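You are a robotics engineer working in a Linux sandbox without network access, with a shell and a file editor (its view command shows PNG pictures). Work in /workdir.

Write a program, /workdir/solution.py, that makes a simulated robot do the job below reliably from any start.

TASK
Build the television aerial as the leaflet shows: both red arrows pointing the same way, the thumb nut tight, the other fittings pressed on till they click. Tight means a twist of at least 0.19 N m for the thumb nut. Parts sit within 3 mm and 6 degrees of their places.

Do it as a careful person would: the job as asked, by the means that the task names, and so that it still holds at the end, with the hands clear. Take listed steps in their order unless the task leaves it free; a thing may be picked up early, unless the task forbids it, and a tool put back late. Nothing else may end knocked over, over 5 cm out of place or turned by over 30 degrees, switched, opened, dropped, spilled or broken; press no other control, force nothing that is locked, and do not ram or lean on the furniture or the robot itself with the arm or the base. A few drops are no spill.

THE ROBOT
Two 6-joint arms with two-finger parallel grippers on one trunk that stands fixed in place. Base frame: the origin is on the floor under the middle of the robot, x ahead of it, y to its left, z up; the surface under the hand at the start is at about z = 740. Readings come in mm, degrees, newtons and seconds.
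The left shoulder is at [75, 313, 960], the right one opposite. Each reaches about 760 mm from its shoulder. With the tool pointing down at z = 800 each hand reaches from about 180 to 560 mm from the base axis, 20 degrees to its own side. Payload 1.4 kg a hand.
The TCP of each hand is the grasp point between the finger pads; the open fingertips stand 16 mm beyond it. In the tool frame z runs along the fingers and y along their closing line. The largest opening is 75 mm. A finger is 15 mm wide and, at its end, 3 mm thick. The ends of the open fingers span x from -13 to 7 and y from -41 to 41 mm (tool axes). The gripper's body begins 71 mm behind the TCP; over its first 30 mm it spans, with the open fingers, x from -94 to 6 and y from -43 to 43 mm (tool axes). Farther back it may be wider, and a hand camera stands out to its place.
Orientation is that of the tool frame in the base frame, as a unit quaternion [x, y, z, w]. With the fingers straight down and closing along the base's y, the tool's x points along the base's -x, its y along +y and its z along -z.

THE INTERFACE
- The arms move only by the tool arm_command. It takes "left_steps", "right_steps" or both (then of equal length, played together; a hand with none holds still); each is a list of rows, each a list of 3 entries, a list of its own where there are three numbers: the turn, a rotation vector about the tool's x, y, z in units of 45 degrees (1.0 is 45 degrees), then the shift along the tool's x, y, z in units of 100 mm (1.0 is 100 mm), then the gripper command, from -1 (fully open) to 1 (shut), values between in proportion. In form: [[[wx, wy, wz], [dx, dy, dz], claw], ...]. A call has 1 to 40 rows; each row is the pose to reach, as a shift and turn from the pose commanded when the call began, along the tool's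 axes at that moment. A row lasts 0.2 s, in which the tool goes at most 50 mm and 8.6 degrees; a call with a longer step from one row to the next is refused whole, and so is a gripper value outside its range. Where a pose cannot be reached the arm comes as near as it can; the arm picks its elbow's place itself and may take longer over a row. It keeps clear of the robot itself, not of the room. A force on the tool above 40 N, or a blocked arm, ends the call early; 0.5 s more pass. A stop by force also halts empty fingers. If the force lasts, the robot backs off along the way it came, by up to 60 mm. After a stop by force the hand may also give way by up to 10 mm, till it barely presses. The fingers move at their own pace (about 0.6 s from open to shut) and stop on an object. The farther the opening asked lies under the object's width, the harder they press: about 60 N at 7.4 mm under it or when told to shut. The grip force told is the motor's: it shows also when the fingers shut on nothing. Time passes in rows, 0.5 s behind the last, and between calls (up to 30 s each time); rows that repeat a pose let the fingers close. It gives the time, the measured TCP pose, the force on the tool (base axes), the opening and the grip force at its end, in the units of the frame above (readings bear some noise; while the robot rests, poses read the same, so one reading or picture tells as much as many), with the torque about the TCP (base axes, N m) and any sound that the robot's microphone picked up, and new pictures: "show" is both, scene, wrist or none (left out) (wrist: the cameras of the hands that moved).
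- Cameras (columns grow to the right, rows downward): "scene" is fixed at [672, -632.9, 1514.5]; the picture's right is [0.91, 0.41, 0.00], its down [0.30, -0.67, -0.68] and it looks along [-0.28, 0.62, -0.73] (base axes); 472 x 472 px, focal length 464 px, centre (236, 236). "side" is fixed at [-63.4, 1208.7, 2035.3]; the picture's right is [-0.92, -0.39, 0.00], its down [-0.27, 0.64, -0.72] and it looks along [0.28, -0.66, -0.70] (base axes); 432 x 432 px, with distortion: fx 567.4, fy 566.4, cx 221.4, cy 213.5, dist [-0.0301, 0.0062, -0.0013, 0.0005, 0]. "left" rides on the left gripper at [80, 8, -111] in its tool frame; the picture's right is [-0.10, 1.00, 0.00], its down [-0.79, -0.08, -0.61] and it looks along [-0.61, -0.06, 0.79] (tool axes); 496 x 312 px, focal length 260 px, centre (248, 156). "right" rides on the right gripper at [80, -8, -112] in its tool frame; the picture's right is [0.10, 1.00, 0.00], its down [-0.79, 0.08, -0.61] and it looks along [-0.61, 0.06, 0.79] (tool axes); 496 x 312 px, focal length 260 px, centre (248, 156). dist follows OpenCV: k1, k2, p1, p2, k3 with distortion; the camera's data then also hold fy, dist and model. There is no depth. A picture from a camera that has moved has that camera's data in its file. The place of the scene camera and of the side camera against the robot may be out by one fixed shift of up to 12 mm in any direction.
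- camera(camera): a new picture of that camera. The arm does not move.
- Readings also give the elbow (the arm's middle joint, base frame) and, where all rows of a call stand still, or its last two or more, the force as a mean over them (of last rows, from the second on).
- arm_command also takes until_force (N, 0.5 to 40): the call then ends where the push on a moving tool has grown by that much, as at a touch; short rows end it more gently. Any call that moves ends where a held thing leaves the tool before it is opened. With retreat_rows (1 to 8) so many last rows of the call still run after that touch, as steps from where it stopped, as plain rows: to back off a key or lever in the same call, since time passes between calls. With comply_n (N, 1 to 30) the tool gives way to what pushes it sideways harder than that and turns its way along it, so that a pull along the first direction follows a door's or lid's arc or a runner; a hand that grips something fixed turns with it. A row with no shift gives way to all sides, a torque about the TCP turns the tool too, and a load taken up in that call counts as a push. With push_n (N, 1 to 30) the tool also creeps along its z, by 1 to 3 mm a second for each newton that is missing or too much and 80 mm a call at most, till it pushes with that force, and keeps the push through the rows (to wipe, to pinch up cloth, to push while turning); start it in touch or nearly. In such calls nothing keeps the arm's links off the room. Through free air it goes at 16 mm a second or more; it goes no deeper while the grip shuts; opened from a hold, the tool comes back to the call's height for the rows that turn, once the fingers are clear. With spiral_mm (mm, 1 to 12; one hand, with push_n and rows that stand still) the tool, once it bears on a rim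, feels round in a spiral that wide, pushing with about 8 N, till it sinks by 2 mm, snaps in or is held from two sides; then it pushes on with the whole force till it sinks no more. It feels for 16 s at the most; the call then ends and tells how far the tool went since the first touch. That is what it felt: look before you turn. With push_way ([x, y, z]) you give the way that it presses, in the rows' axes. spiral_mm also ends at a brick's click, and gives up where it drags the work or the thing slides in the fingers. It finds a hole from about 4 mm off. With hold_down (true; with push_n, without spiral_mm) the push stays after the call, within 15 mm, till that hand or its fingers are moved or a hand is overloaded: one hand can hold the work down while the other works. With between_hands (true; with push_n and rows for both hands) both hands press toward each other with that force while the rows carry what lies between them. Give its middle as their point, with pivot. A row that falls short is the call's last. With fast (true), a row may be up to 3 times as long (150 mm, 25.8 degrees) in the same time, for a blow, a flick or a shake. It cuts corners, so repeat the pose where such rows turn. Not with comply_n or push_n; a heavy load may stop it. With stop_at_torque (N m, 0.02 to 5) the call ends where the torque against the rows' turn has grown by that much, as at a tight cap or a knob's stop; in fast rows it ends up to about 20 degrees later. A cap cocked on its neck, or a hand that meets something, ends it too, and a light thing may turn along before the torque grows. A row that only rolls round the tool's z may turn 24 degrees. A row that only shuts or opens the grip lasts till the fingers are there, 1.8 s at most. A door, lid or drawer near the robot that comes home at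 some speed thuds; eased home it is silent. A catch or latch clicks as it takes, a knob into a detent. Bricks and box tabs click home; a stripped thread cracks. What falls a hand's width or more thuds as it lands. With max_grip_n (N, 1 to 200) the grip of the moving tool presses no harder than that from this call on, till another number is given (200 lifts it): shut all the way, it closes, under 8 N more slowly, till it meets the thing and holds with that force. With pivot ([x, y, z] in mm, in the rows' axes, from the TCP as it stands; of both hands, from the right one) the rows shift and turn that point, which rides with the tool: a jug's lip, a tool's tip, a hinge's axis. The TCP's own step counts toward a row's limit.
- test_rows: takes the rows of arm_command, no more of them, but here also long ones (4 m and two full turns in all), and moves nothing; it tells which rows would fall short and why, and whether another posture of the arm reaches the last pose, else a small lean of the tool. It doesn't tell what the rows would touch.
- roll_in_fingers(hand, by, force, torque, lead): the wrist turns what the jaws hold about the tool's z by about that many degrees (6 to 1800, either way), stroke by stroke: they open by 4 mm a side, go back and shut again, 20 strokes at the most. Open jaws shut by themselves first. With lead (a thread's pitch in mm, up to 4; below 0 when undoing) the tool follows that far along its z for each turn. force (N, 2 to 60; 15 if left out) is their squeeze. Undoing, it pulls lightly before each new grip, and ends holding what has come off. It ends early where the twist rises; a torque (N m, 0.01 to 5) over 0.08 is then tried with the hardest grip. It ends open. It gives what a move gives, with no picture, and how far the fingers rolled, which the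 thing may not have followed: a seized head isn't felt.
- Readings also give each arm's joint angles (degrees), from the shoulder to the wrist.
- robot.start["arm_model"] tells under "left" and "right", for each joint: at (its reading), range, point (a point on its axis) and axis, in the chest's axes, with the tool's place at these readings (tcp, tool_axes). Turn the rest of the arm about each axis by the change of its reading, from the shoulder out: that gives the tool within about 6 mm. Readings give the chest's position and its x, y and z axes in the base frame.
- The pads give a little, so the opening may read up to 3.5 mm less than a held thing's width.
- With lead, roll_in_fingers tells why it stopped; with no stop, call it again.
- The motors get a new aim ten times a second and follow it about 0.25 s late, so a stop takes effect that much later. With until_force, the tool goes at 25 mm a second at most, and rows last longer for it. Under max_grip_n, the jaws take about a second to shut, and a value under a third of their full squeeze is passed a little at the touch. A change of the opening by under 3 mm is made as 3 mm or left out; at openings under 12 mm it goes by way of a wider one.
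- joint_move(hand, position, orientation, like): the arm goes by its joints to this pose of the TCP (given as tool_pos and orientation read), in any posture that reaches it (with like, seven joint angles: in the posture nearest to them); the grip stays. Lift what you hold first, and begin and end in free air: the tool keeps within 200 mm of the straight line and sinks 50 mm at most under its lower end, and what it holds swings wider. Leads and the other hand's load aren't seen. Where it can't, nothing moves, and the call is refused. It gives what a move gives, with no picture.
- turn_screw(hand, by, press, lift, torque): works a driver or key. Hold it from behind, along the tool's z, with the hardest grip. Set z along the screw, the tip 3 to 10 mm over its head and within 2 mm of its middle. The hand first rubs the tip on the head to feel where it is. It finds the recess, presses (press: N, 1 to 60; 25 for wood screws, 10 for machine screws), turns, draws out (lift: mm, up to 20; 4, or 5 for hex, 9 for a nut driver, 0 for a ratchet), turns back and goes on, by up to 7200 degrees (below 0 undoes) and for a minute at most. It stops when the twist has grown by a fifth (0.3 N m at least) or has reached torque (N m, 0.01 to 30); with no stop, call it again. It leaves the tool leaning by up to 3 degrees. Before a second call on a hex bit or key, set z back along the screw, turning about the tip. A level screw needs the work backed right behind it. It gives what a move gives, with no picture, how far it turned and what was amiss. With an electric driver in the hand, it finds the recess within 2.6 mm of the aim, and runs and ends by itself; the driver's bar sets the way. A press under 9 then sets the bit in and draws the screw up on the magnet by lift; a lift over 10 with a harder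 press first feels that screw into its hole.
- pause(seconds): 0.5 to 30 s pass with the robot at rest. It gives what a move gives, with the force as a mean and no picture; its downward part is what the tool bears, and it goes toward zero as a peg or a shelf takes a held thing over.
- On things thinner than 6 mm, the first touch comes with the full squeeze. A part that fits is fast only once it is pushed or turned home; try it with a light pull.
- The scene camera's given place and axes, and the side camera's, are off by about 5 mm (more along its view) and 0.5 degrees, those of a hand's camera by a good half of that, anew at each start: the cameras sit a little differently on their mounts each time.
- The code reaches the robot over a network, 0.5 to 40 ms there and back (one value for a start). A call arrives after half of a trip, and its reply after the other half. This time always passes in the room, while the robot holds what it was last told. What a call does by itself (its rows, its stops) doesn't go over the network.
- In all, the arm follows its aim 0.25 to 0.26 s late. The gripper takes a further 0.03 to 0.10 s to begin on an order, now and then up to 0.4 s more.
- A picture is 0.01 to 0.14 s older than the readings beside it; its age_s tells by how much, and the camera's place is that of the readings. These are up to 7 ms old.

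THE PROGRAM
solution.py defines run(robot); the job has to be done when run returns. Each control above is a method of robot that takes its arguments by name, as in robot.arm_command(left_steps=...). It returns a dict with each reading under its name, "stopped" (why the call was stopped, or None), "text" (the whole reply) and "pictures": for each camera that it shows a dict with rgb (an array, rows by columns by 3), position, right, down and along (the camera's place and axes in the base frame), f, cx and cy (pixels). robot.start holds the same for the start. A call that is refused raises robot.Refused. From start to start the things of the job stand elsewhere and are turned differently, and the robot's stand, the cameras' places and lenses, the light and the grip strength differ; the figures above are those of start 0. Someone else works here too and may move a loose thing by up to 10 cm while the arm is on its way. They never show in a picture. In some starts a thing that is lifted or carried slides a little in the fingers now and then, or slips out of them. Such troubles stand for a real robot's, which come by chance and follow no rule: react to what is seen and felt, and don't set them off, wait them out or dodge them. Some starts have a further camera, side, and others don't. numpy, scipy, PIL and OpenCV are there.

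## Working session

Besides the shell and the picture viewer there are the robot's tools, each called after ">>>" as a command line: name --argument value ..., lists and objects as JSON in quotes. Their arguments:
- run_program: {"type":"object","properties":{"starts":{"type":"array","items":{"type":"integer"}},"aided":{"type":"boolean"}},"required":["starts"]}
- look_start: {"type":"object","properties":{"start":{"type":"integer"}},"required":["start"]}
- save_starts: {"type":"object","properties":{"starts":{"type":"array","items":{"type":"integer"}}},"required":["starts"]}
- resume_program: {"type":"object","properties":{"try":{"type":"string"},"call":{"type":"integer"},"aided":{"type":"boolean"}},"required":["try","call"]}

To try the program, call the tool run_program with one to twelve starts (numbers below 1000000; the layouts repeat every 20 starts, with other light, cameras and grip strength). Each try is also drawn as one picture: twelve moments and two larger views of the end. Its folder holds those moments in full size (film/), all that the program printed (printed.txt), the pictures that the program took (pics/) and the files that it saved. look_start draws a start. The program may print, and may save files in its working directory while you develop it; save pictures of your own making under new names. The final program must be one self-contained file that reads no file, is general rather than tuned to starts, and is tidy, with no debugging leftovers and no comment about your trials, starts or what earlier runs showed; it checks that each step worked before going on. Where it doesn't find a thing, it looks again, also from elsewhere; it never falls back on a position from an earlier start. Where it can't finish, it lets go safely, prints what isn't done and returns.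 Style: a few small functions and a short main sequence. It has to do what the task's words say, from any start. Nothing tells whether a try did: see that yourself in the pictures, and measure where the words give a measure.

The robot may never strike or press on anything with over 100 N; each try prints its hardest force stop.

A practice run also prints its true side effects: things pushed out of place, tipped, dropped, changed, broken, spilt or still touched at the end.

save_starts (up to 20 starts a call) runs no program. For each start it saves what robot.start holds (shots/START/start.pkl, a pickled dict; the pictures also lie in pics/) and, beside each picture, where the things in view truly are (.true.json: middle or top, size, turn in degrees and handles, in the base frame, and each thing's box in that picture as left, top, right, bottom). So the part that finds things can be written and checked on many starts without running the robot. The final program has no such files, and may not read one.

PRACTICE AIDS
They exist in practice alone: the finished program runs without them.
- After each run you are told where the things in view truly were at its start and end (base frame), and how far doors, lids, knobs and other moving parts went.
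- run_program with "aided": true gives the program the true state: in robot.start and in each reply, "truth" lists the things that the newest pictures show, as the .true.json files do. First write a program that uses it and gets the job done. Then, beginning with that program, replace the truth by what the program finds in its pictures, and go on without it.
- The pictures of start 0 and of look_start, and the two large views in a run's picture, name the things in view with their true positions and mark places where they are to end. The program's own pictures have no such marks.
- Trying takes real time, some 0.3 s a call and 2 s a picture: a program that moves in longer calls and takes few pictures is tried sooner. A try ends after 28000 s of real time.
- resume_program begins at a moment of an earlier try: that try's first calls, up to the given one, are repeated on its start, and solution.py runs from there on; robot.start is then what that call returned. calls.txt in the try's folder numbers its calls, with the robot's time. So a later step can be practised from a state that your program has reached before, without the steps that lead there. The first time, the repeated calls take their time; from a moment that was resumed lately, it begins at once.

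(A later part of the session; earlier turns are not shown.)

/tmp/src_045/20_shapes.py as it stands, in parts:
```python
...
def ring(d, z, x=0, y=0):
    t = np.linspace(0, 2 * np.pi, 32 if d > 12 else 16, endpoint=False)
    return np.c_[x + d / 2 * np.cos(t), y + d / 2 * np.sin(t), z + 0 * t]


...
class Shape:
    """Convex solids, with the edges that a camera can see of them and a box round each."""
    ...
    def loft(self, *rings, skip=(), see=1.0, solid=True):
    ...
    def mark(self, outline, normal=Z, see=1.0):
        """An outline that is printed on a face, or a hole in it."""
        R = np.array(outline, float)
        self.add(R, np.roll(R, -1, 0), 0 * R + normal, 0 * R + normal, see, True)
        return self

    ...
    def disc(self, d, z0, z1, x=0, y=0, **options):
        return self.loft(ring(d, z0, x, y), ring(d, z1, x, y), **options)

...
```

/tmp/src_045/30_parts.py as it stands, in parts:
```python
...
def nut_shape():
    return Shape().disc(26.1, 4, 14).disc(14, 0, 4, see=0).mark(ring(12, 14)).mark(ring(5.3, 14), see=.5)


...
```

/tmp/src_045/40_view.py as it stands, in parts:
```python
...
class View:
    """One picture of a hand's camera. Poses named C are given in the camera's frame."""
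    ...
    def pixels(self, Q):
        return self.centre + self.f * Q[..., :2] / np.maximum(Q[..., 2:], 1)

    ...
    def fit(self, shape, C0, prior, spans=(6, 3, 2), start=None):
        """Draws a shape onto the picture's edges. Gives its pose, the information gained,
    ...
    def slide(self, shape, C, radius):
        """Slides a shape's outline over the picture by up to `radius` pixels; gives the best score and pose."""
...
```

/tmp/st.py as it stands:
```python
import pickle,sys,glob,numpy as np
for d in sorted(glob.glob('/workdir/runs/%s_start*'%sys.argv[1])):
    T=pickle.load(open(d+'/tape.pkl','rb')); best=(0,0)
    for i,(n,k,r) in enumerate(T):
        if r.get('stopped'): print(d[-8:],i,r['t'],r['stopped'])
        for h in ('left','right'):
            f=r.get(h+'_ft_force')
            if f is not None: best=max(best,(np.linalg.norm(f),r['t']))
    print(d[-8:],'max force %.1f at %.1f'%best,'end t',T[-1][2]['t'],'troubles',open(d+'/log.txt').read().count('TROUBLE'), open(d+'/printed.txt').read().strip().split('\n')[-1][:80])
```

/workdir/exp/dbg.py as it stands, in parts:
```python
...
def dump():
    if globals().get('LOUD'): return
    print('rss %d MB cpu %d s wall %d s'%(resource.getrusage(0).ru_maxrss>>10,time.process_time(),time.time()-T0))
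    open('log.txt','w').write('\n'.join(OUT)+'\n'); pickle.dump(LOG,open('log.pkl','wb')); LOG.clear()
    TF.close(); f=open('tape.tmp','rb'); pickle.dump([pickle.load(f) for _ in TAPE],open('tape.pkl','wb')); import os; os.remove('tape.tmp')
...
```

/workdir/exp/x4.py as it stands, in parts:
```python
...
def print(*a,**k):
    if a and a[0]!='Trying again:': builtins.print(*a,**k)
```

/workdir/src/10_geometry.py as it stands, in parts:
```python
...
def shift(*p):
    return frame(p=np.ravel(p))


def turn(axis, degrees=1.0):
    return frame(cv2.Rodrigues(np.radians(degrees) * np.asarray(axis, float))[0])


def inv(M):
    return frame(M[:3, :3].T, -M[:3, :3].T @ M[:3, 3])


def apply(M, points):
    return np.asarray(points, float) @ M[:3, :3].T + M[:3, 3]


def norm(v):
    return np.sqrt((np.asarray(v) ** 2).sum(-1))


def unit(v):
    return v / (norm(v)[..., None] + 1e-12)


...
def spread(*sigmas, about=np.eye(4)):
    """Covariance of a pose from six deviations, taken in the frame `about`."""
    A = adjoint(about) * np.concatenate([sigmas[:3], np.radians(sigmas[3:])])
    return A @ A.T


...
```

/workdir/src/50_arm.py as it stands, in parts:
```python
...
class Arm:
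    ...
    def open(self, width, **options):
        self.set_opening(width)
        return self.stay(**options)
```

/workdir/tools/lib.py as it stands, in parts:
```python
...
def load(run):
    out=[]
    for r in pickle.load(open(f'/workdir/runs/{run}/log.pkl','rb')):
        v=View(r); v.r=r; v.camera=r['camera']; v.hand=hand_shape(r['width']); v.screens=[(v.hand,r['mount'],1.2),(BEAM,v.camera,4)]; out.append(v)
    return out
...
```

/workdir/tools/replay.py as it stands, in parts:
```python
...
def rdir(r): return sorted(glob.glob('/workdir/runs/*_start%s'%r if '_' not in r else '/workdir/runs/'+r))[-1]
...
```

```bash
cd /workdir && cat src/80_plan.py src/82_hands.py; cat tools/st.py tools/vw.py tools/why.py exp/x4.py
```

```text
# ---------------------------------------------------------------- planning a move

BACK_OFF = 45
LEG = 60
TIPS, REST_OF_HAND = [0, 3], [1, 2, 4, 5, 6, 7, 8, 9]


def strain(arm, G, pressing=False):
    """A price for tool poses that are slanted or near the joints' limits, or in which the wrist is too soft to press."""
    Q = arm.solve(G)
    spare, slant = arm.leeway(Q), np.degrees(np.arccos(np.clip(-G[..., 2, 2], -1, 1)))
    price = np.maximum(0, 22 - spare) * 1.5 + np.maximum(0, 60 - Q[..., 2]) / 2 + slant ** 2 / 150
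    if pressing:
        azimuth, pitch = np.radians([Q[..., 0], Q[..., 1:4].sum(-1)])
        lever = norm(G[..., :2, :3] @ TCP[:3, 3] + 74 * np.stack([np.cos(azimuth), np.sin(azimuth)], -1) * np.sin(pitch)[..., None])
        price += np.minimum(np.maximum(0, lever - 70) ** 2 / 60, 3 * LEG)
    return np.where(spare < 6, np.inf, price)


def fitting(world, arm, G, width, boxes, rise):
    """The price of the hand's want of room in a pose, and the opening that suits there."""
    Q = arm.solve(np.array([G, G @ shift(0, 0, -BACK_OFF), shift(0, 0, rise) @ G]))
    if arm.leeway(Q).min() < 4:
        return np.inf, None
    blind = hidden(BEAM.solids, apply(G @ shift(0, 0, -16), arm.mount[:3, 3]), apply(G, [PAD]), 8)[0]
    options = [(np.inf, None)]
    for spare in (16, 11, 7):
        hand = hand_bodies(width, spare)
        tips = separation(apply(G, hand[TIPS]), boxes)
        sides = min(separation(apply(G @ shift(0, 0, -4), hand[TIPS]), boxes), tips + 4)
        room = min(world.room(arm, q, hand[REST_OF_HAND], boxes) for q in Q)
        if tips > -1.5 and sides > .5 and room > 2.5:
            price = 5 * max(0, 4 - sides) + 2 * max(0, 14 - room) + 6 * max(0, 8 - room) + 1.5 * (16 - spare)
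            options.append((price + 25 * blind, width + spare))
        if options[-1][0] < 7 + 25 * blind or room < -4 or tips < -5:
            break
    return min(options, key=lambda option: option[0])


class Floor:
    """A map of how far each place of the table is from the things on it and from its bounds."""

    def __init__(self, world, boxes, margin=(0, 0)):
        self.low = world.area[0] - 40
        self.points = grid(self.low, world.area[1] + 120)
        inside = (self.points[..., :2] > world.area[0]) & (self.points[..., :2] < world.area[1] + margin)
        free = inside.all(-1).astype('u1')
        for box in boxes:
            cv2.fillConvexPoly(free, cv2.convexHull(np.rint((box[:, 1::-1] - self.low[::-1]) / CELL).astype('i4')), 0)
        self.map = cv2.distanceTransform(free, cv2.DIST_L2, 5) * CELL - CELL / 2

    def room(self, points):
        k = np.clip(np.rint((points[..., :2] - self.low) / CELL).astype(int), 0, np.subtract(self.map.shape, 1))
        return self.map[k[..., 0], k[..., 1]]


def free_spots(world, part):
    """Places, well apart, where the table or a board is flat and free."""
    boxes = world.boxes([other for other in world.known() if other is not part])
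    low = boxes[:, :, 2].max(1) < BOARD + 6
    floor = Floor(world, boxes[~low])
    floor.points[..., 2] = world.ground(floor.points)
    size = min(norm((part.body - part.middle)[0, :2]), 25) + 12
    rough = cv2.morphologyEx(floor.points[..., 2], cv2.MORPH_GRADIENT, np.ones((2 * int(size / CELL) + 1,) * 2)) > 1
    rough |= Floor(world, boxes[low & (boxes[:, :, 2].min(1) > TABLE + 4)]).map < size
    reach = np.min([np.abs(norm(floor.points[..., :2] - shoulder(hand)[:2]) - 330) for hand in SIDE], 0)
    score = np.minimum(floor.map, 70) - reach / 6 - norm(floor.points - world.middle(part)) / 20
    score[rough | (floor.map < size)] = -np.inf
    for _ in range(16):
        spot = floor.points[np.unravel_index(score.argmax(), score.shape)]
        if score.max() > -np.inf:
            yield spot
        score[norm(floor.points - spot) < 55] = -np.inf


def waystations(world, part):
    """Poses in which a part may be set down to be taken anew."""
    rests = part.rests[:1] if world.where(part)[2, 2] > .9 or part.name == 'boom' else part.rests
    return [shift(spot) @ turn(Z, yaw) @ rest for spot in free_spots(world, part) for rest in rests
            for yaw in range(0, 360 // len(part.turns) if abs(rest[2, 2]) > .9 else 360, 30)]


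class Leg:
    """One move of a part: the arm, its grip, the openings at both ends and the pose that the part is left in."""

    def __init__(self, arm, grip, width, openings, source, target, settled):
        self.arm, self.grip, self.width, self.openings = arm, grip, width, openings
        self.source, self.target, self.settled = source, target, settled


class Planner:
    """Finds the cheapest moves that take a part from the first of some poses to the second by way of the
    others, or aside to any of these. Prices are kept for taking and leaving, by pose, arm, turn of the part and grip.
    They hold the arm's strain at first; the room for the hand is added where it matters."""

    def __init__(self, world, part, poses, aside=False, makeshifts=()):
        self.world, self.part, self.openings, self.free = world, part, {}, {0, 1}
        self.goals = np.arange(len(poses)) > 1 if aside else np.arange(len(poses)) == 1
        self.boxes = [world.obstacles(arm, [part]) for arm in world.arms]
        own, held = as_boxes(part.shape.boxes), part.holder in world.arms
        self.ways = [(inv(part.pose), part.leg.width, 0)] if held else []
        self.ways += [way for way in [*part.ways, *makeshifts] if separation(apply(way[0], hand_bodies(way[1], 7)[REST_OF_HAND]), own) > 1]
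        self.grips = np.array([way[0] for way in self.ways])
        tips, axis = np.array([0, part.tip, -part.tip] if part.tip else [0]), X if part.arrow else Y
        self.options = np.array([M @ shift(part.middle) @ turn(axis, tip) @ shift(-part.middle) for tip in tips for M in part.turns])
        self.poses = np.array(poses)[:, None] @ self.options
        lowest = (self.poses[:, :, 2, :3] @ part.body.T).min(-1) + self.poses[:, :, 2, 3]
        self.poses[2:, len(part.turns):, 2, 3] += (lowest[:, :1] - lowest)[2:, len(part.turns):]
        prices = np.array([self.strains(k) for k in range(len(poses))])
        tipped = np.repeat(tips != 0, len(part.turns))[:, None]
        self.prices = np.array([np.where(tipped, np.inf, prices), prices + 15 * tipped])
        self.prices[1, 0] = self.prices[0, 1] = np.inf
        self.prices[1, 1, :, len(part.turns):] = self.prices[1, 1, ..., [way[1] < 5 for way in self.ways]] = np.inf
        self.prices[1, 1, ..., [.1 < abs(way[0][2, 1]) < .5 for way in self.ways]] += 2 * LEG
        if held:
            taking = (0, 0, world.arms.index(part.holder), 0, 0)
            self.prices[0, 0] = np.inf
            self.prices[taking], self.openings[taking] = 0, None

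    def strains(self, pose):
        """Prices by arm, turn and grip at one pose; the hand's poses in moves that have failed cost more."""
        G = self.poses[pose, :, None] @ self.grips
        clear = (G[..., 2, :3] @ hand_bodies(30)[[2, 6, 9], :].reshape(-1, 3).T).min(-1) + G[..., 2, 3] > TABLE + 3
        prices = np.full((len(self.world.arms),) + clear.shape, np.inf)
        for k, arm in enumerate(self.world.arms):
            prices[k, clear] = strain(arm, G[clear], pose == 1 and self.part.catch)
            for F in [end @ leg.grip for leg in self.part.failures if leg.arm is arm for end in (leg.source, leg.target)]:
                prices[k] += 30 * np.exp(-(((G - F) * (2, 2, 2, .02)) ** 2).sum((-1, -2)))
        if pose == 1 and self.part.name == 'nut':
            prices += 500 / ((prices < np.inf).sum(1, keepdims=True) + 1e-3)
        return prices

    def cheapest(self):
        """The cheapest moves by the prices as they stand, as indices of their takings and leavings."""
        take, leave = self.prices.min(3)
        take = take + [way[2] + LEG for way in self.ways]
        onward = [np.where(self.goals, 0, np.inf)]
        for _ in range(4):
            held = (leave + onward[-1][:, None, None]).min(0)
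            onward.append(np.minimum(onward[0], (take + held).min((1, 2))))
        pose, steps = 0, []
        while not self.goals[pose] and onward[-1][pose] < np.inf:
            onward.pop()
            ends = leave + onward[-1][:, None, None]
            arm, way = np.unravel_index((take[pose] + ends.min(0)).argmin(), take[pose].shape)
            for side, pose in enumerate((pose, ends[:, arm, way].argmin())):
                steps.append((side, pose, arm, self.prices[side, pose, arm, :, way].argmin(), way))
        return steps

    def check(self, step):
        side, pose, arm, option, way = step
        if pose not in self.free:
            self.free.add(pose)
            if any(separation(apply(self.poses[pose, 0], self.part.shape.boxes) + up * Z, self.boxes[arm]) < need
                   for up, need in ((1.5, 1), (25, 6), (55, 10))):
                self.prices[:, pose] = np.inf
                return
        price, self.openings[step] = fitting(self.world, self.world.arms[arm], self.poses[pose, option] @ self.grips[way],
                                             self.ways[way][1], self.boxes[arm], 20 + self.part.depth * (pose < 2))
        self.prices[step] += price

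    def solve(self):
        """The first of the cheapest moves and the price of them all."""
        for _ in range(2500):
            steps = self.cheapest()
            if not steps:
                break
            open_steps = [step for step in steps if step not in self.openings]
            if open_steps:
                self.check(min(open_steps, key=lambda step: step[1]))
                continue
            (_, _, arm, turned, way), (_, pose, _, option, _) = steps[:2]
            back = inv(self.options[turned])
            return (Leg(self.world.arms[arm], self.options[turned] @ self.grips[way], self.ways[way][1],
                        [self.openings[step] for step in steps[:2]], self.poses[0, 0], self.poses[pose, option] @ back,
                        None if pose == 1 else self.poses[pose, option % len(self.part.turns)] @ back),
                    sum(self.prices[step] + (self.ways[step[4]][2] + LEG) / 2 for step in steps))
        return None, np.inf


def plan(world, part):
    """The next move of a part on the way to its seat, if there is one, and the price of the whole way."""
    ends = [world.where(part), world.where(part.base) @ part.seat]
    leg, price = Planner(world, part, ends).solve()
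    if price > 2 * LEG + 20 and part.holder is not part.base:
        poses, bars = ends + waystations(world, part), by_the_bars(part, ends[0])
        leg, price = min((leg, price), Planner(world, part, poses).solve(), key=lambda plan: plan[1])
        if leg is None and bars:
            return Planner(world, part, poses, makeshifts=bars).solve()
    return leg, price


# ---------------------------------------------------------------- taking and placing

def shows(world, view, part):
    """Takes in what a picture shows of a part; None if it is out of sight. Few edges show on a dark part."""
    quality, n = world.track(view, part, .45 * part.plain)
    return bool(quality > .45 * part.plain or world.track(view, part, .55 * part.plain, 3)[0] > .55 * part.plain) if n else None


def see(world, arm, *parts):
    """Takes in the hand's newest picture, which has to show some parts where they are thought to be."""
    view = picture(world, arm)
    seen = [shows(world, view, part) for part in parts]
    for part, shown in zip(parts, seen):
        if shown is False and not (part.holder and seen[-1]):
            raise Astray(part)
    return view


def grasp(world, arm, part, grip, width, opening):
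    """Comes down on a part under the camera's eye and shuts the fingers on it."""
    planned = world.where(part)
    arm.set_opening(opening)
    travel(world, arm, planned @ grip @ shift(0, 0, -BACK_OFF), show=True)
    view = see(world, arm, *part.lineage()[::-1])
    if apart(planned, world.where(part))[0] > 15 or not part.holder and world.right_way_round(view, part) < -1.2:
        raise Astray(part)
    arm.line(world.where(part) @ grip @ shift(0, 0, -16), show=True)
    see(world, arm, *part.lineage()[::-1])
    arm.line(world.where(part) @ grip @ shift(0, 0, -10), 4)
    if arm.line(world.where(part) @ grip, 3, free=False):
        arm.open(0)
    if not -4.5 < arm.width - width < 2.5:
        arm.open(opening)
        arm.line(arm.tool @ shift(0, 0, -BACK_OFF), free=False)
        raise Trouble('the fingers have missed the %s' % part.name)


def take_hold(world, arm, part, grip):
    """Books a part as held, centred between the fingers and square to them."""
    pose = inv(arm.tool) @ world.where(part)
    seen, across = apply(pose @ grip, PAD), grip[:3, 1] * [1, 1, arm.width < 5 or abs(grip[2, 1]) > .5]
    pose = shift(seen * [1, 0, 1]) @ aligning(pose[:3, :3] @ unit(across), Y) @ shift(-seen) @ pose
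    world.put(part, pose, spread(1, .3, 1, 1, 2.5, 1, about=inv(pose) @ shift(PAD)), arm)
    arm.load, arm.held = part, arm.width


def see_load(world, arm, *others, wary=True):
    """Takes in a picture of the held part, which may have slid or swung in the fingers, and of other parts.
    A swing is believed only if it shows against another background too."""
    part = arm.load
    view, pad = see(world, arm, *others), inv(part.pose) @ shift(PAD)
    down = pad @ aligning(Z, unit(-arm.tool[2, :3] * [1, 0, 1]))
    world.loosen(part, spread(.15, .05, .15, .1, .3, .1, about=pad))
    before, pose, results = world.snapshot(), part.pose, []
    for favour, slid, swung in ((.24, 0, 0), (.16, 3, 0), (.13, 9, 0), (0, 3, 12), (0, 3, -12), (0, 3, 28), (0, 3, -28)):
        if swung and max(result[0] for result in results) > .86:
            break
        if slid:
            world.loosen(part, spread(1, 0, 5 if swung else 3, 1, 10 if swung or part.body[:, 0].max() > 50 else 3, 1, about=down))
        part.pose = part.pose @ shift(slid * down[:3, 2]) @ pad @ turn(Y, swung) @ inv(pad)
        quality, angle = world.track(view, part, .4 * part.plain)[0] / part.plain, apart(pose, part.pose)[1]
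        results.append((favour + quality - .003 * angle, angle, world.snapshot()))
        world.go_back(before)
    _, angle, after = max(results, key=lambda result: result[0])
    if wary and angle > 9:
        arm.line(shift(10 * Z) @ arm.tool, 5, show=True)
        return see_load(world, arm, *others, wary=False)
    world.go_back(after)


def pick_up(world, part, leg, lift=True):
    arm = leg.arm
    grasp(world, arm, part, leg.grip, leg.width, leg.openings[0])
    take_hold(world, arm, part, leg.grip)
    if lift:
        arm.line(shift(0, 0, 10) @ arm.tool, 4, free=False)
        arm.line(shift(0, 0, 12 + part.depth) @ arm.tool, 10, show=True)
        see_load(world, arm)


def let_go(world, arm, opening, pose, covariance, holder=None):
    """Opens the fingers and draws the hand back."""
    part, arm.load = arm.load, None
    world.put(part, pose, covariance, holder)
    part.last = world.middle(part)
    arm.open(opening)
    arm.line(arm.tool @ shift(0, 0, -BACK_OFF), 8, free=False, show=True)


def check_room(world, part, pose):
    """Makes sure that the hand, as it now holds a part, can bring it to a pose."""
    arm = part.holder
    q, hand = arm.solve(pose @ inv(part.pose)), hand_bodies(arm.width)[REST_OF_HAND]
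    if arm.leeway(q) < 0 or world.room(arm, q, hand, world.obstacles(arm)) < -1.5:
        raise Trouble('the %s has shifted too far in the fingers' % part.name)


def set_down(world, part, leg):
    """Leaves the held part on the table or a board."""
    arm = leg.arm
    travel(world, arm, shift(0, 0, 25) @ leg.target @ inv(part.pose), show=True)
    see_load(world, arm)
    arm.line(shift(0, 0, 6) @ leg.target @ inv(part.pose), 6)
    arm.line(shift(0, 0, -1.5) @ leg.target @ inv(part.pose), 2, free=False)
    arm.bear(-1.5 * Z, PAD)
    let_go(world, arm, leg.openings[1], leg.settled, spread(2, 2, 1, 1, 1, 3))


def height(world, part):
    """How far a part stands over its seat."""
    return (inv(world.where(part.base) @ part.seat) @ world.where(part))[2, 3]


def carry_to(world, part, goal, pace, **options):
    """Moves a held part straight to a pose that is given in the frame of its base."""
    return part.holder.line(world.where(part.base) @ goal @ inv(part.pose), pace, **options)


def miss(world, part, goal):
    return gap(world.where(part.base) @ goal, world.where(part))


def settle(world, part, goal):
    """Brings a held part to a pose in free air, by the arm's readings."""
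    for _ in range(4):
        part.holder.target = part.holder.q
        carry_to(world, part, goal, 2)
        if norm(miss(world, part, goal)[:2]) < .6:
            break
    if norm(miss(world, part, goal)[:3]) > 7:
        raise Trouble('something is in the way of the %s' % part.name)


def hover(world, part, goal):
    """Brings a held part to a pose in free air, guided by pictures of it and its base."""
    for _ in range(3):
        carry_to(world, part, goal @ shift(2 * Z), 6, show=True)
        see_load(world, part.holder, *part.base.lineage()[::-1])
        if norm(miss(world, part, goal @ shift(2 * Z)) * [1, 1, 1, 70, 70, 70]) < 4:
            break
    settle(world, part, goal)


def arrive(world, part, seat):
    """Carries the held part to over its seat. The boom would hide the mast, so it comes from the side."""
    arm, over = part.holder, part.depth + 3 + 14 * (part.name == 'boom')
    aside = -22 * SIDE[arm.hand] * np.sign((seat @ inv(part.pose))[1, 1]) * (part.name == 'boom')
    check_room(world, part, world.where(part.base) @ seat)
    stations = arm.solve(np.array([world.where(part.base) @ seat @ shift(0, k * aside, over + up) @ inv(part.pose)
                                   for up in (19, 6) for k in (1, -1.35)]))
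    travel(world, arm, stations[np.minimum(arm.leeway(stations), 5).argmax()], show=True)
    see_load(world, arm, *part.base.lineage()[::-1])
    if aside:
        hover(world, part, seat @ shift(0, 0, over))
    hover(world, part, seat @ shift(0, 0, part.depth + 3))
    check_room(world, part, world.where(part.base) @ seat)


def wipes(world, part, seat):
    """Ways of wiping the held part over the rim of its seat, as poses: it is tilted so that an edge dips in,
    drawn along till that edge catches, and righted."""
    arm, level = part.holder, np.eye(4)
    for k in range(8):
        way, aside = apply(turn(Z, 45 + 90 * k + 45 * (k // 4)), [X, 1.5 * (k // 4) * Y])
        tilt = turn(np.cross(Z, way), -6 if part.name in ('mast', 'lid') else 6)
        poses = np.array([seat @ shift(aside + along * way + (part.depth + up) * Z) @ M for along, up, M in (
            (1.8, 4.5, tilt), (1.8, -4, tilt), (-6, -4, tilt), (-4, -5, level), (0, -6.5, level))])
        if arm.leeway(arm.solve(world.where(part.base) @ poses @ inv(part.pose))).min() > 0:
            yield poses


def wipe(world, part, seat, poses, look):
    """Lifts the held part off the rim that it has landed on, and wipes it over the rim at that height."""
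    arm, excess = part.holder, height(world, part) - part.depth
    if excess > 8:
        raise Trouble('something lies on the seat of the %s' % part.name)
    world.jostle(.2, .2)
    arm.line(shift((6 + max(0, -excess)) * Z) @ arm.tool, 3, free=False)
    if look:
        hover(world, part, seat @ shift(0, 0, part.depth + 4 + max(0, excess)))
    poses = shift(max(excess, -4) * Z) @ poses
    settle(world, part, poses[0])
    arm.glide(*zip((7, 12, 6, 5), world.where(part.base) @ poses[1:] @ inv(part.pose)), free=False)


def enter(world, part, seat):
    """Lowers the held part onto its seat and presses it home. Where it doesn't click, it is given up only
    once it can't fall: a deep seat tells by the height that it has taken the part, and the lid lies safely anyhow."""
    arm, rim = part.holder, part.depth
    patience = 0 if part.depth > 10 else 2 * len(part.failures) if part.name == 'lid' else 4
    arm.clicked = False
    carry_to(world, part, seat @ shift(0, 0, part.depth - 8), 1.2, free=False)
    for k, poses in enumerate([None, *wipes(world, part, seat)]):
        if k:
            rim = height(world, part)
            wipe(world, part, seat, poses, k % 2 == 0)
        if norm(miss(world, part, seat)[:2]) > 6 or height(world, part) > max(part.depth - .6, rim - 1.5, 4.4):
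            continue
        if height(world, part) < part.depth - 2:
            carry_to(world, part, seat @ shift(-2.5 * Z), 2, free=False)
        patience -= 1
        if (press(arm, part.pose[:3, 3], (8, 11, 13, 15, 17, 19, 22) if part.catch else (3, 5))
                or patience < 0 and -5 < height(world, part) < max(4.4, 2 + part.depth / 4)):
            return
    raise Trouble("the %s doesn't go in" % part.name)


def press(arm, point, forces):
    """Presses down harder and harder, at a point of the tool, till something clicks or gives way.
    A click at the first touch doesn't show that the catch holds, so a firm push follows it."""
    level, firm = arm.tool[2, 3], 17 * arm.clicked
    for force in forces:
        if arm.clicked and force > firm or arm.tool[2, 3] < level - 9 or not arm.bear(-force * Z, point):
            break
    arm.relax()
    return arm.clicked


def tamp(world, part):
    """Presses on a seated part with the tips of the shut fingers, which can't cant it. Tells whether it clicks."""
    ways = [(pointing(part.top * Z, yaw, pitch), np.array([1 + 5.75 * np.sign(pitch), 0, 15.8]))
            for yaw in range(0, 360, 15) for pitch in range(-20, 50, 10)]
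    options = [(strain(arm, world.where(part) @ pose @ shift(-tip), True), arm, pose @ shift(-tip), tip)
               for arm in world.arms for pose, tip in ways]
    for price, arm, pose, tip in sorted(options, key=lambda option: option[0]):
        if price < np.inf and fitting(world, arm, world.where(part) @ pose, 0, world.obstacles(arm, [part]), 25)[1]:
            arm.open(0)
            travel(world, arm, world.where(part) @ shift(25 * Z) @ pose, show=True)
            see(world, arm, *part.lineage()[::-1])
            arm.line(world.where(part) @ shift(4 * Z) @ pose, 4)
            arm.clicked = False
            arm.line(world.where(part) @ shift(-2.5 * Z) @ pose, 1.5, free=False)
            press(arm, tip, (8, 11, 14, 17, 20, 24, 28))
            arm.line(shift(30 * Z) @ arm.tool, 6, free=False)
            world.jostle(.5, .3)
            world.put(part, part.pose @ shift(-height(world, part) * arm.clicked * Z), spread(.5, .5, 1, 1, 1, 1), part.base)
            return arm.clicked
    return False


def holds_fast(part):
    """Whether a held part stays where it is under a light pull."""
    arm, level = part.holder, part.holder.tool[2, 3]
    arm.bear(4.5 * Z, part.pose[:3, 3])
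    fast = arm.tool[2, 3] < level + 3
    arm.relax()
    return fast


def confirm(world, part):
    """Whether a part is seen where it is thought to be, from the hand's present place or from another."""
    arm, ways = part.leg.arm, []
    view = picture(world, arm)
    while view is not None:
        if [shows(world, view, link) for link in part.lineage()[::-1]][-1]:
            return True
        view = look_at(world, world.middle(part), 170, ways, [arm]) if len(ways) < 2 else None
    return False


def fit_on(world, part, leg, seated):
    """Puts the held part on its seat, lets go and looks whether it sits."""
    arm = leg.arm
    seat = inv(world.where(part.base)) @ leg.target
    arm.clicked = seated and part.catch and holds_fast(part)
    if not arm.clicked:
        arrive(world, part, seat)
        enter(world, part, seat)
    world.jostle(.5, .3)
    proud = part.catch and not arm.clicked
    let_go(world, arm, leg.openings[1], part.seat @ shift(2 * proud * Z), spread(.4, .4, 1.5, .7, .7, 1), part.base)
    home = arm.clicked or not part.catch
    if not confirm(world, part):
        raise Astray(part)
    if not (height(world, part) < 2.5 if home else tamp(world, part)):
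        raise Trouble("the %s isn't home" % part.name)
# st.py: state(file) -> a World as it was saved
exec(open('/workdir/tools/lib.py').read())
import sys,glob,os
sys.path.insert(0,'/workdir/tools'); from replay import Replay,rdir
def state(f):
    w=World(Replay(os.path.basename(os.path.dirname(f)))); S=pickle.load(open(f,'rb')); w.P,w.area,w.fence=S['P'],S['area'],S['fence']
    for a,d in zip(w.arms,S['arms']): vars(a).update(d)
    for n,(pose,last,h,*f) in S['parts'].items(): p=w.parts[n]; p.pose,p.last,p.holder,p.fitted=pose,last,h and w.parts[h],f[0] if f else bool(h)
    return w
# vw.py: scene(run, idxs) -> world and views from a log
exec(open('/workdir/tools/st.py').read())
def scene(run,idxs):
    L=pickle.load(open('/workdir/runs/%s/log.pkl'%run,'rb')); t=L[idxs[0]]['t']
    fs=[(float(f.split('state_')[1][:-4]),f) for f in glob.glob('/workdir/runs/%s/state_*.pkl'%run)]
    w=state(max([x for x in fs if x[0]<=t+.1] or [min(fs)])[1]); views=[]
    for i in idxs:
        r=dict(L[i]); r['rgb']=cv2.imdecode(r['rgb'],1); v=View(r); a=w.arms[r['hand']=='right']
        v.arm,v.read,v.hand=a,r['read'],hand_shape(r['width']); a.read=r['read']; a.view=None; views.append(v); w.recall(v)
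        for p in w.known():
            if p.seat is None: w.track(v,p,.58)
    return w,views,[L[i] for i in idxs]
# why.py run:idx:part[:-other] ... : the planner in the scene after a logged picture
exec(open('/workdir/tools/vw.py').read())
import time
def at(run,i):
    L=pickle.load(open('/workdir/runs/%s/log.pkl'%run,'rb')); t=L[i]['t']
    fs=[(float(f.split('state_')[1][:-4]),f) for f in glob.glob('/workdir/runs/%s/state_*.pkl'%run)]
    w=state(max(x for x in fs if x[0]<=t+.1)[1]); P=L[i].get('after') or L[i]['poses']
    for n,p in w.parts.items():
        if not p.holder: p.pose=P.get(n)
    return w
def explain(w,p,top=12):
    P=Planner(w,p,[w.where(p),w.where(p.base)@p.seat]+waystations(w,p)); print(len(P.ways),'of',len(p.ways),P.prices.shape)
    for arm,o,k in sorted(np.argwhere(P.prices[0,0]<1e3),key=lambda i:P.prices[0,0][tuple(i)])[:top]:
        a=w.arms[arm]; G=P.poses[0,o]@P.grips[k]; wd=P.ways[k][1]; Q=a.solve(np.array([G,G@shift(0,0,-45),shift(0,0,26)@G])); h=hand_bodies(wd,7)
        print('  ',a.hand[0],wd,G[:3,2].round(1),round(P.prices[0,0,arm,o,k]),np.round(fitting(w,a,G,wd,P.boxes[arm],26)[0]),'lee%.0f'%a.leeway(Q).min(),np.array([separation(B[None],P.boxes[arm]) for B in w.bodies(a,Q[0],h)]).round().astype(int),(P.prices[1,:,arm,:,k].min(1)<1e3).sum())
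if __name__=='__main__':
  for arg in sys.argv[1:]:
    run,i,n,*gone=arg.split(':'); w=at(run,int(i)); p=w.parts[n]
    for g in gone: w.parts[g].pose=None
    t=time.time(); leg,price=plan(w,p); print(arg,round(price) if leg else None,leg and (leg.arm.hand,leg.width,leg.arm.solve(w.where(p)@leg.grip).round(),leg.target[:3,3].round(),leg.target[2,2].round(2)),'%.0fs'%(time.time()-t))
    if not leg: explain(w,p)
# drops every part once
DROPPED=set()
def drop(w,p):
    a=p.holder; seed=int(abs(w.parts['fittings board'].pose[0,3])*1000)%997
    if p.name in DROPPED or (p.name=='mast' and seed%2) or p.name in SKIP: return
    DROPPED.add(p.name)
    q=a.solve(shift(0,0,95-p.depth)@a.tool)
    if a.leeway(q)<0: q=lifted(a,a.q,a.tool[2,3]+95-p.depth)
    if w.room(a,q,w.hand(a),w.obstacles(a,now=True))<5: return
    a.sweep([a.q,q]); say('DROP',p.name,tru(p.name))
    a.load=None; a.open(a.width+5); a.load=p; a.open(0)
SKIP=()
_arrive,_setdown=arrive,set_down
def arrive(w,p,s): drop(w,p); return _arrive(w,p,s)
def run(robot):
    try:
        w,tag=restore(robot); K=w.parts
        steps=[('survey',lambda:survey(w))]+[(n,lambda n=n:persist(w,K[n],move)) for n in ORDER]; steps.insert(2,('foot',lambda:persist(w,K['foot'],bring_foot)))
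        names=[s[0] for s in steps]
        for n,f in steps[names.index(tag)+1 if tag else 0:names.index(LAST)+1]:
            try: n=='lid' and 'nolid' in DROPPED or f()
            except Trouble as e:
                say('FAILED',n,e,tru(n)); print('FAILED',n,e)
                if n in('survey','mast','foot','boom'): raise
                stand_clear(w)
                if n=='dipole': DROPPED.add('nolid')
            save(w,n)
        stand_clear(w)
    except Exception as e: globals()['T0']+=100; say(''.join(l for l in traceback.format_exc().splitlines(True) if '^^' not in l)); print(repr(e))
    finally: dump()
import builtins
def print(*a,**k):
    if a and a[0]!='Trying again:': builtins.print(*a,**k)
```

```bash
cd /workdir && cat > /tmp/nc.py <<'E'
exec(open('/workdir/tools/st.py').read())
tiles=[]
for run,idx in (('047_start55',(76,77,95,98,99,111)),('047_start53',(80,81,93,94,97,112))):
    L=pickle.load(open(rdir(run)+'/log.pkl','rb'))
    for i in idx:
        r=dict(L[i]); r['rgb']=cv2.imdecode(r['rgb'],1); v=View(r); P=(r.get('after') or r['poses']).get('nut')
        if P is None: continue
        C=inv(r['cam2'])@P; u=v.pixels(apply(C,np.array([[0,0,7.]])))[0]; s=22*v.f/C[2,3]
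        M=np.array([[s/100,0,u[0]-s],[0,s/100,u[1]-s]])
        t=cv2.warpAffine(r['rgb'],M,(200,200),flags=cv2.INTER_CUBIC|cv2.WARP_INVERSE_MAP)
        t=np.clip(255*(t/255.)**.7,0,255).astype('u1')
        cv2.putText(t,'%s %d d%.0f'%(run[-2:],i,C[2,3]),(2,12),0,.45,(255,0,0)); tiles.append(t)
while len(tiles)%6: tiles.append(tiles[0]*0)
cv2.imwrite('v/a.png',np.vstack([np.hstack(tiles[i:i+6]) for i in range(0,len(tiles),6)])[...,::-1])
E
python /tmp/nc.py
```

```text
(no output)
```

View /workdir/v/a.png

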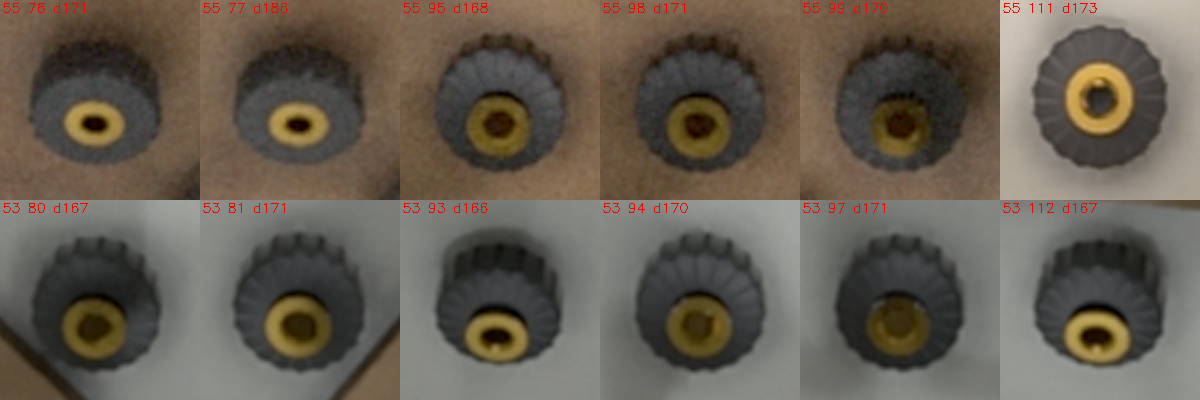

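```bash
cd /workdir && cat > /tmp/nu2.py <<'E'
exec(open('/workdir/tools/vw.py').read())
import pickle
sets=[('047_start55',(95,98,99,111,112),'F'),('047_start53',(80,81,93,94,97,98,111,112,126,127),'F'),('047_start55',(76,77),'U')]
# upright examples: the first close looks at the nut in other runs
for run in ['046_start%d'%s for s in (40,41,42,45,46,47,48,54)]+['047_start%d'%s for s in (52,57,49,50,62,53)]:
    L=pickle.load(open(rdir(run)+'/log.pkl','rb')); idx=[]
    for i,r in enumerate(L):
        P=(r.get('after') or {}).get('nut')
        if P is not None and 'cam2' in r and i>13 and P[2,2]>.9 and P[2,3]<760:
            C=inv(r['cam2'])@P
            if norm(C[:2,3])<35 and C[2,3]<200 and len(idx)<2 and (not idx or i==idx[-1]+1): idx.append(i)
    sets.append((run,tuple(idx),'U'))
obs=[]
for run,idx,kind in sets:
    L=pickle.load(open(rdir(run)+'/log.pkl','rb'))
    for i in idx:
        r=dict(L[i]); P=(r.get('after') or {}).get('nut')
        if P is None: continue
        obs.append((run,i,kind,r['rgb'],r['f'],r['cx'],r['cy'],inv(r['cam2'])@P))
pickle.dump(obs,open('/tmp/nutobs.pkl','wb')); print(len(obs),[o[2] for o in obs])
E
python /tmp/nu2.py
cat > /tmp/nu3.py <<'E'
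exec(open('/workdir/tools/st.py').read())
obs=[(run,i,kind,View(dict(rgb=cv2.imdecode(rgb,1),f=f,cx=cx,cy=cy)),C) for run,i,kind,rgb,f,cx,cy,C in pickle.load(open('/tmp/nutobs.pkl','rb'))]
FL=shift(0,0,14)@turn(X,180)
def build(D,h,h2,d,R,W): return Shape().loft(ring(R,h2),ring(W,h),ring(26.1,14),skip=(0,)).disc(D,0,h2,skip=(1,)).mark(ring(d,0),-Z).mark(ring(12,14)).mark(ring(5.3,14),see=.5)
def one(S,v,C):
    prior=np.linalg.inv(spread(3,3,.8,.4,.4,1))
    return max(v.fit(S,C,prior,(5,3,2,2),v.slide(S,C,8)[1])[2:],v.fit(S,C,prior,(5,3,2,2),C)[2:])
def score(t): 
    S=build(*t); return np.mean([one(S,v,C@FL)[0] for _,_,k,v,C in obs if k=='F'])
if __name__=='__main__':
  for t in ([13,5.5,2,7,14,26.1],[13,4,2.75,6.75,14,26.1]):
    t=np.array(t,float); best=score(t); print(best)
    for st in (1,.5,.25):
        for k in range(6):
            for s in (st,-st):
              while True:
                u=t.copy(); u[k]+=s*(2 if k==4 else 1)
                if u[2]>u[1]-.01 or u[4]<u[0]: break
                q=score(u)
                if q>best: best,t=q,u
                else: break
        print(t,best)
  S=build(*t); O=nut_shape()
  for run,i,k,v,C in obs:
    print(run,i,k,'tilt %.0f'%np.degrees(np.arccos(abs(unit(C[:3,3])@C[:3,2]))),'up %.2f %.0f  flipped %.2f %.0f  old %.2f'%(*one(S,v,C),*one(S,v,C@FL),one(O,v,C)[0]))
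E
time python /tmp/nu3.py
```

```text
31 ['F', 'F', 'F', 'F', 'F', 'F', 'F', 'F', 'F', 'F', 'F', 'F', 'F', 'F', 'F', 'U', 'U', 'U', 'U', 'U', 'U', 'U', 'U', 'U', 'U', 'U', 'U', 'U', 'U', 'U', 'U']
0.561721390628392
[13.   3.5  3.   6.  14.  27.1] 0.6813185941113336
[13.5  4.5  1.   6.5 14.  27.6] 0.7473433433581618
[13.5   4.75  1.5   6.5  14.   27.6 ] 0.7561424094604531
0.6399916672792745
[13.    4.    2.75  6.75 14.   27.1 ] 0.7058277692978174
[13.5   4.5   2.25  6.25 14.   27.6 ] 0.7435129504111523
[13.25  5.    2.75  6.25 14.   27.6 ] 0.7561390523257596
047_start55 95 F tilt 26 up 0.56 96  flipped 0.75 101  old 0.60
047_start55 98 F tilt 27 up 0.53 97  flipped 0.80 100  old 0.55
047_start55 99 F tilt 28 up 0.45 97  flipped 0.73 101  old 0.50
047_start55 111 F tilt 1 up 0.58 68  flipped 0.90 74  old 0.58
047_start55 112 F tilt 42 up 0.62 96  flipped 0.78 101  old 0.58
047_start53 80 F tilt 38 up 0.56 98  flipped 0.56 103  old 0.58
047_start53 81 F tilt 27 up 0.60 96  flipped 0.74 101  old 0.60
047_start53 93 F tilt 42 up 0.61 96  flipped 0.79 102  old 0.59
047_start53 94 F tilt 27 up 0.63 95  flipped 0.74 100  old 0.68
047_start53 97 F tilt 27 up 0.54 95  flipped 0.78 100  old 0.60
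047_start53 98 F tilt 27 up 0.55 94  flipped 0.81 99  old 0.59
047_start53 111 F tilt 27 up 0.60 97  flipped 0.76 101  old 0.58
047_start53 112 F tilt 41 up 0.58 97  flipped 0.72 104  old 0.57
047_start53 126 F tilt 28 up 0.57 95  flipped 0.73 101  old 0.57
047_start53 127 F tilt 42 up 0.61 96  flipped 0.77 104  old 0.59
047_start55 76 U tilt 43 up 0.80 96  flipped 0.44 102  old 0.76
047_start55 77 U tilt 44 up 0.79 91  flipped 0.45 96  old 0.74
046_start40 52 U tilt 49 up 0.76 104  flipped 0.41 110  old 0.74
046_start41 40 U tilt 31 up 0.43 89  flipped 0.30 91  old 0.42
046_start42 53 U tilt 58 up 0.75 112  flipped 0.46 109  old 0.69
046_start45 49 U tilt 48 up 0.86 107  flipped 0.39 114  old 0.81
046_start46 58 U tilt 48 up 0.68 104  flipped 0.46 110  old 0.66
046_start47 61 U tilt 49 up 0.69 105  flipped 0.43 114  old 0.64
046_start48 56 U tilt 20 up 0.72 106  flipped 0.51 108  old 0.69
046_start54 51 U tilt 58 up 0.71 114  flipped 0.46 107  old 0.66
047_start52 69 U tilt 38 up 0.72 108  flipped 0.39 114  old 0.69
047_start57 75 U tilt 18 up 0.80 104  flipped 0.54 106  old 0.78
047_start49 76 U tilt 28 up 0.67 106  flipped 0.49 111  old 0.70
047_start50 50 U tilt 33 up 0.43 91  flipped 0.32 95  old 0.42
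047_start62 82 U tilt 2 up 0.74 83  flipped 0.74 79  old 0.77
047_start53 77 U tilt 48 up 0.67 109  flipped 0.47 116  old 0.64
real	0m19.016s
user	0m18.992s
sys	0m0.120s
```

```bash
cd /workdir && cat > /tmp/nu4.py <<'E'
__name__='x'
exec(open('/tmp/nu3.py').read())
def build(D,h,h2,d,R,W,T,r1,r2): return Shape().loft(ring(R,h2),ring(W,h),ring(T,14),skip=(0,)).disc(D,0,h2,skip=(1,)).mark(ring(d,0),-Z).mark(ring(r1,14)).mark(ring(r2,14),see=.5)
def score(t):
    S=build(*t); return np.mean([one(S,v,C@FL if k=='F' else C)[0] for _,_,k,v,C in obs])
t=np.array([13.25,5,2.75,6.25,14,27.5,26.1,12,5.3]); best=score(t); print(best)
for st in (.5,.25):
    for k in (6,5,1,2,0,3,7,8):
        for s in (st,-st):
          while True:
            u=t.copy(); u[k]+=s
            if u[2]>u[1]-.01 or u[4]<u[0]: break
            q=score(u)
            if q>best: best,t=q,u
            else: break
    print(t,best)
S=build(*t)
for k_ in 'FU':
    print(k_,np.mean([(one(S,v,C)[0],one(S,v,C@FL)[0]) for _,_,k,v,C in obs if k==k_],0))
E
python /tmp/nu4.py; grep -h -A8 '"thumb nut' shots/0/*.true.json start0/pics/*.true.json 2>/dev/null | head -30; ./seg 45 "nut" "dipole" 150 | head -30
```

```text
0.7283070478605598
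[13.25  5.    2.75  6.25 14.   27.5  26.1  12.5   5.8 ] 0.7361822581913213
[13.25  5.    2.75  6.25 14.   27.5  26.1  12.25  5.8 ] 0.7366228839840874
F [0.59 0.75]
U [0.72 0.45]
 303.6 examine True nut(264 -341 756 y0 t0) T(270 -338 755 y90 t0 z748) #47 q0.80 lead3.48 odds3.0 n2
 303.6 plan nut right final 26.3 [42.3 42.3] [-6 12 148 18 19 83] [44 46 61 59 10 36] cpu0.1
 306.9 see #48 nut0.82
 308.3 see #49 nut0.81
 312.0 hold 26.0 [-1.3 0.8 2.8] [-0 0.34 -0.89 0.22 0 -0 ]
 314.5 load #50 nut0.88 [0.01 -0.08 0.32 0.15 0.12 -0.02] 26.0
 322.2 load #51 foot0.91 mast0.85 boom0.72 nut0.77 [-0.02 -0.02 0.36 0.22 0.25 -0.05] 26.0 E[0.7 -0.2 -0.4]
 324.0 load #52 foot0.90 mast0.87 boom0.74 nut0.81 [-0.04 0.01 0.38 0.21 0.26 -0.05] 26.0 E[-0.2 0.6 0.2]
 325.3 load #53 foot0.87 mast0.88 boom0.74 nut0.81 [-0.04 0.05 0.41 0.2 0.29 -0.06] 26.0 E[-0.2 0.4 -0.1]
 328.1 above [0.07 -0.1 -3.26 0.46 -0.12 -0.16] [-0.11 -0.58 0.33 -0.13 -0.26 -0.2 ]
 333.5 twist 104 24 1.4 [-0.01 -0.12 0.03] [2.6 1.8 1.2] T(408 38 888 y-180 t0 z881)
 337.5 fast True [0.04 -0.05 5.6 -0.25 -0.06 -0 ] T(408 38 888 y-180 t0 z881)
 340.5 confirm True #54 foot0.93 mast0.86 boom0.84 nut0.70 [-0.01 0.12 5.6 -0.03 0.09 0 ]
 349.9 see #55 foot0.84 mast0.82 boom0.73 nut0.71
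 351.4 see #56 foot0.83 mast0.81 boom0.66 nut0.63
 360.0 twist 328 176 4.0 [-0.11 -0.44 0.05] [-2 0.8 2 ] T(408 38 887 y21 t0 z880)
 367.4 see #57 foot0.82 mast0.85 boom0.65 nut0.58
 374.5 twist 328 176 3.5 [0.04 -0.13 0.01] [0.4 -0.2 1.7] T(408 38 887 y-141 t0 z880)
 381.8 see #58 foot0.86 mast0.85 boom0.68 nut0.58
 388.6 twist 328 176 2.9 [-0.06 -0.47 0.05] [-1.8 0.4 1.2] T(408 38 886 y61 t0 z879)
 395.8 see #59 foot0.90 mast0.81 boom0.68 nut0.60
 402.6 twist 328 176 2.4 [-0.12 -0.46 0 ] [-1.7 0.5 0.8] T(408 38 886 y-99 t0 z879)
 409.9 see #60 foot0.84 mast0.84 boom0.66 nut0.59
 416.9 twist 328 176 1.9 [-0.22 -0.44 0.06] [-2 2.4 -0.2] T(408 38 885 y99 t0 z878)
 424.2 see #61 foot0.90 mast0.82 boom0.67 nut0.60
 431.0 twist 328 176 1.3 [-0.01 -0.31 0.03] [-1.3 0.3 1.8] T(408 38 885 y-59 t0 z878)
 438.1 see #62 foot0.90 mast0.84 boom0.67 nut0.62
 445.1 twist 328 176 0.9 [-0.1 -0.57 0.05] [-1.8 1 0.5] T(408 38 884 y141 t0 z877)
 452.4 see #63 foot0.88 mast0.82 boom0.67 nut0.60
 459.4 twist 328 176 0.4 [-0.36 -0.47 0.05] [-4.1 3.2 0 ] T(408 37 884 y-21 t0 z877)
```

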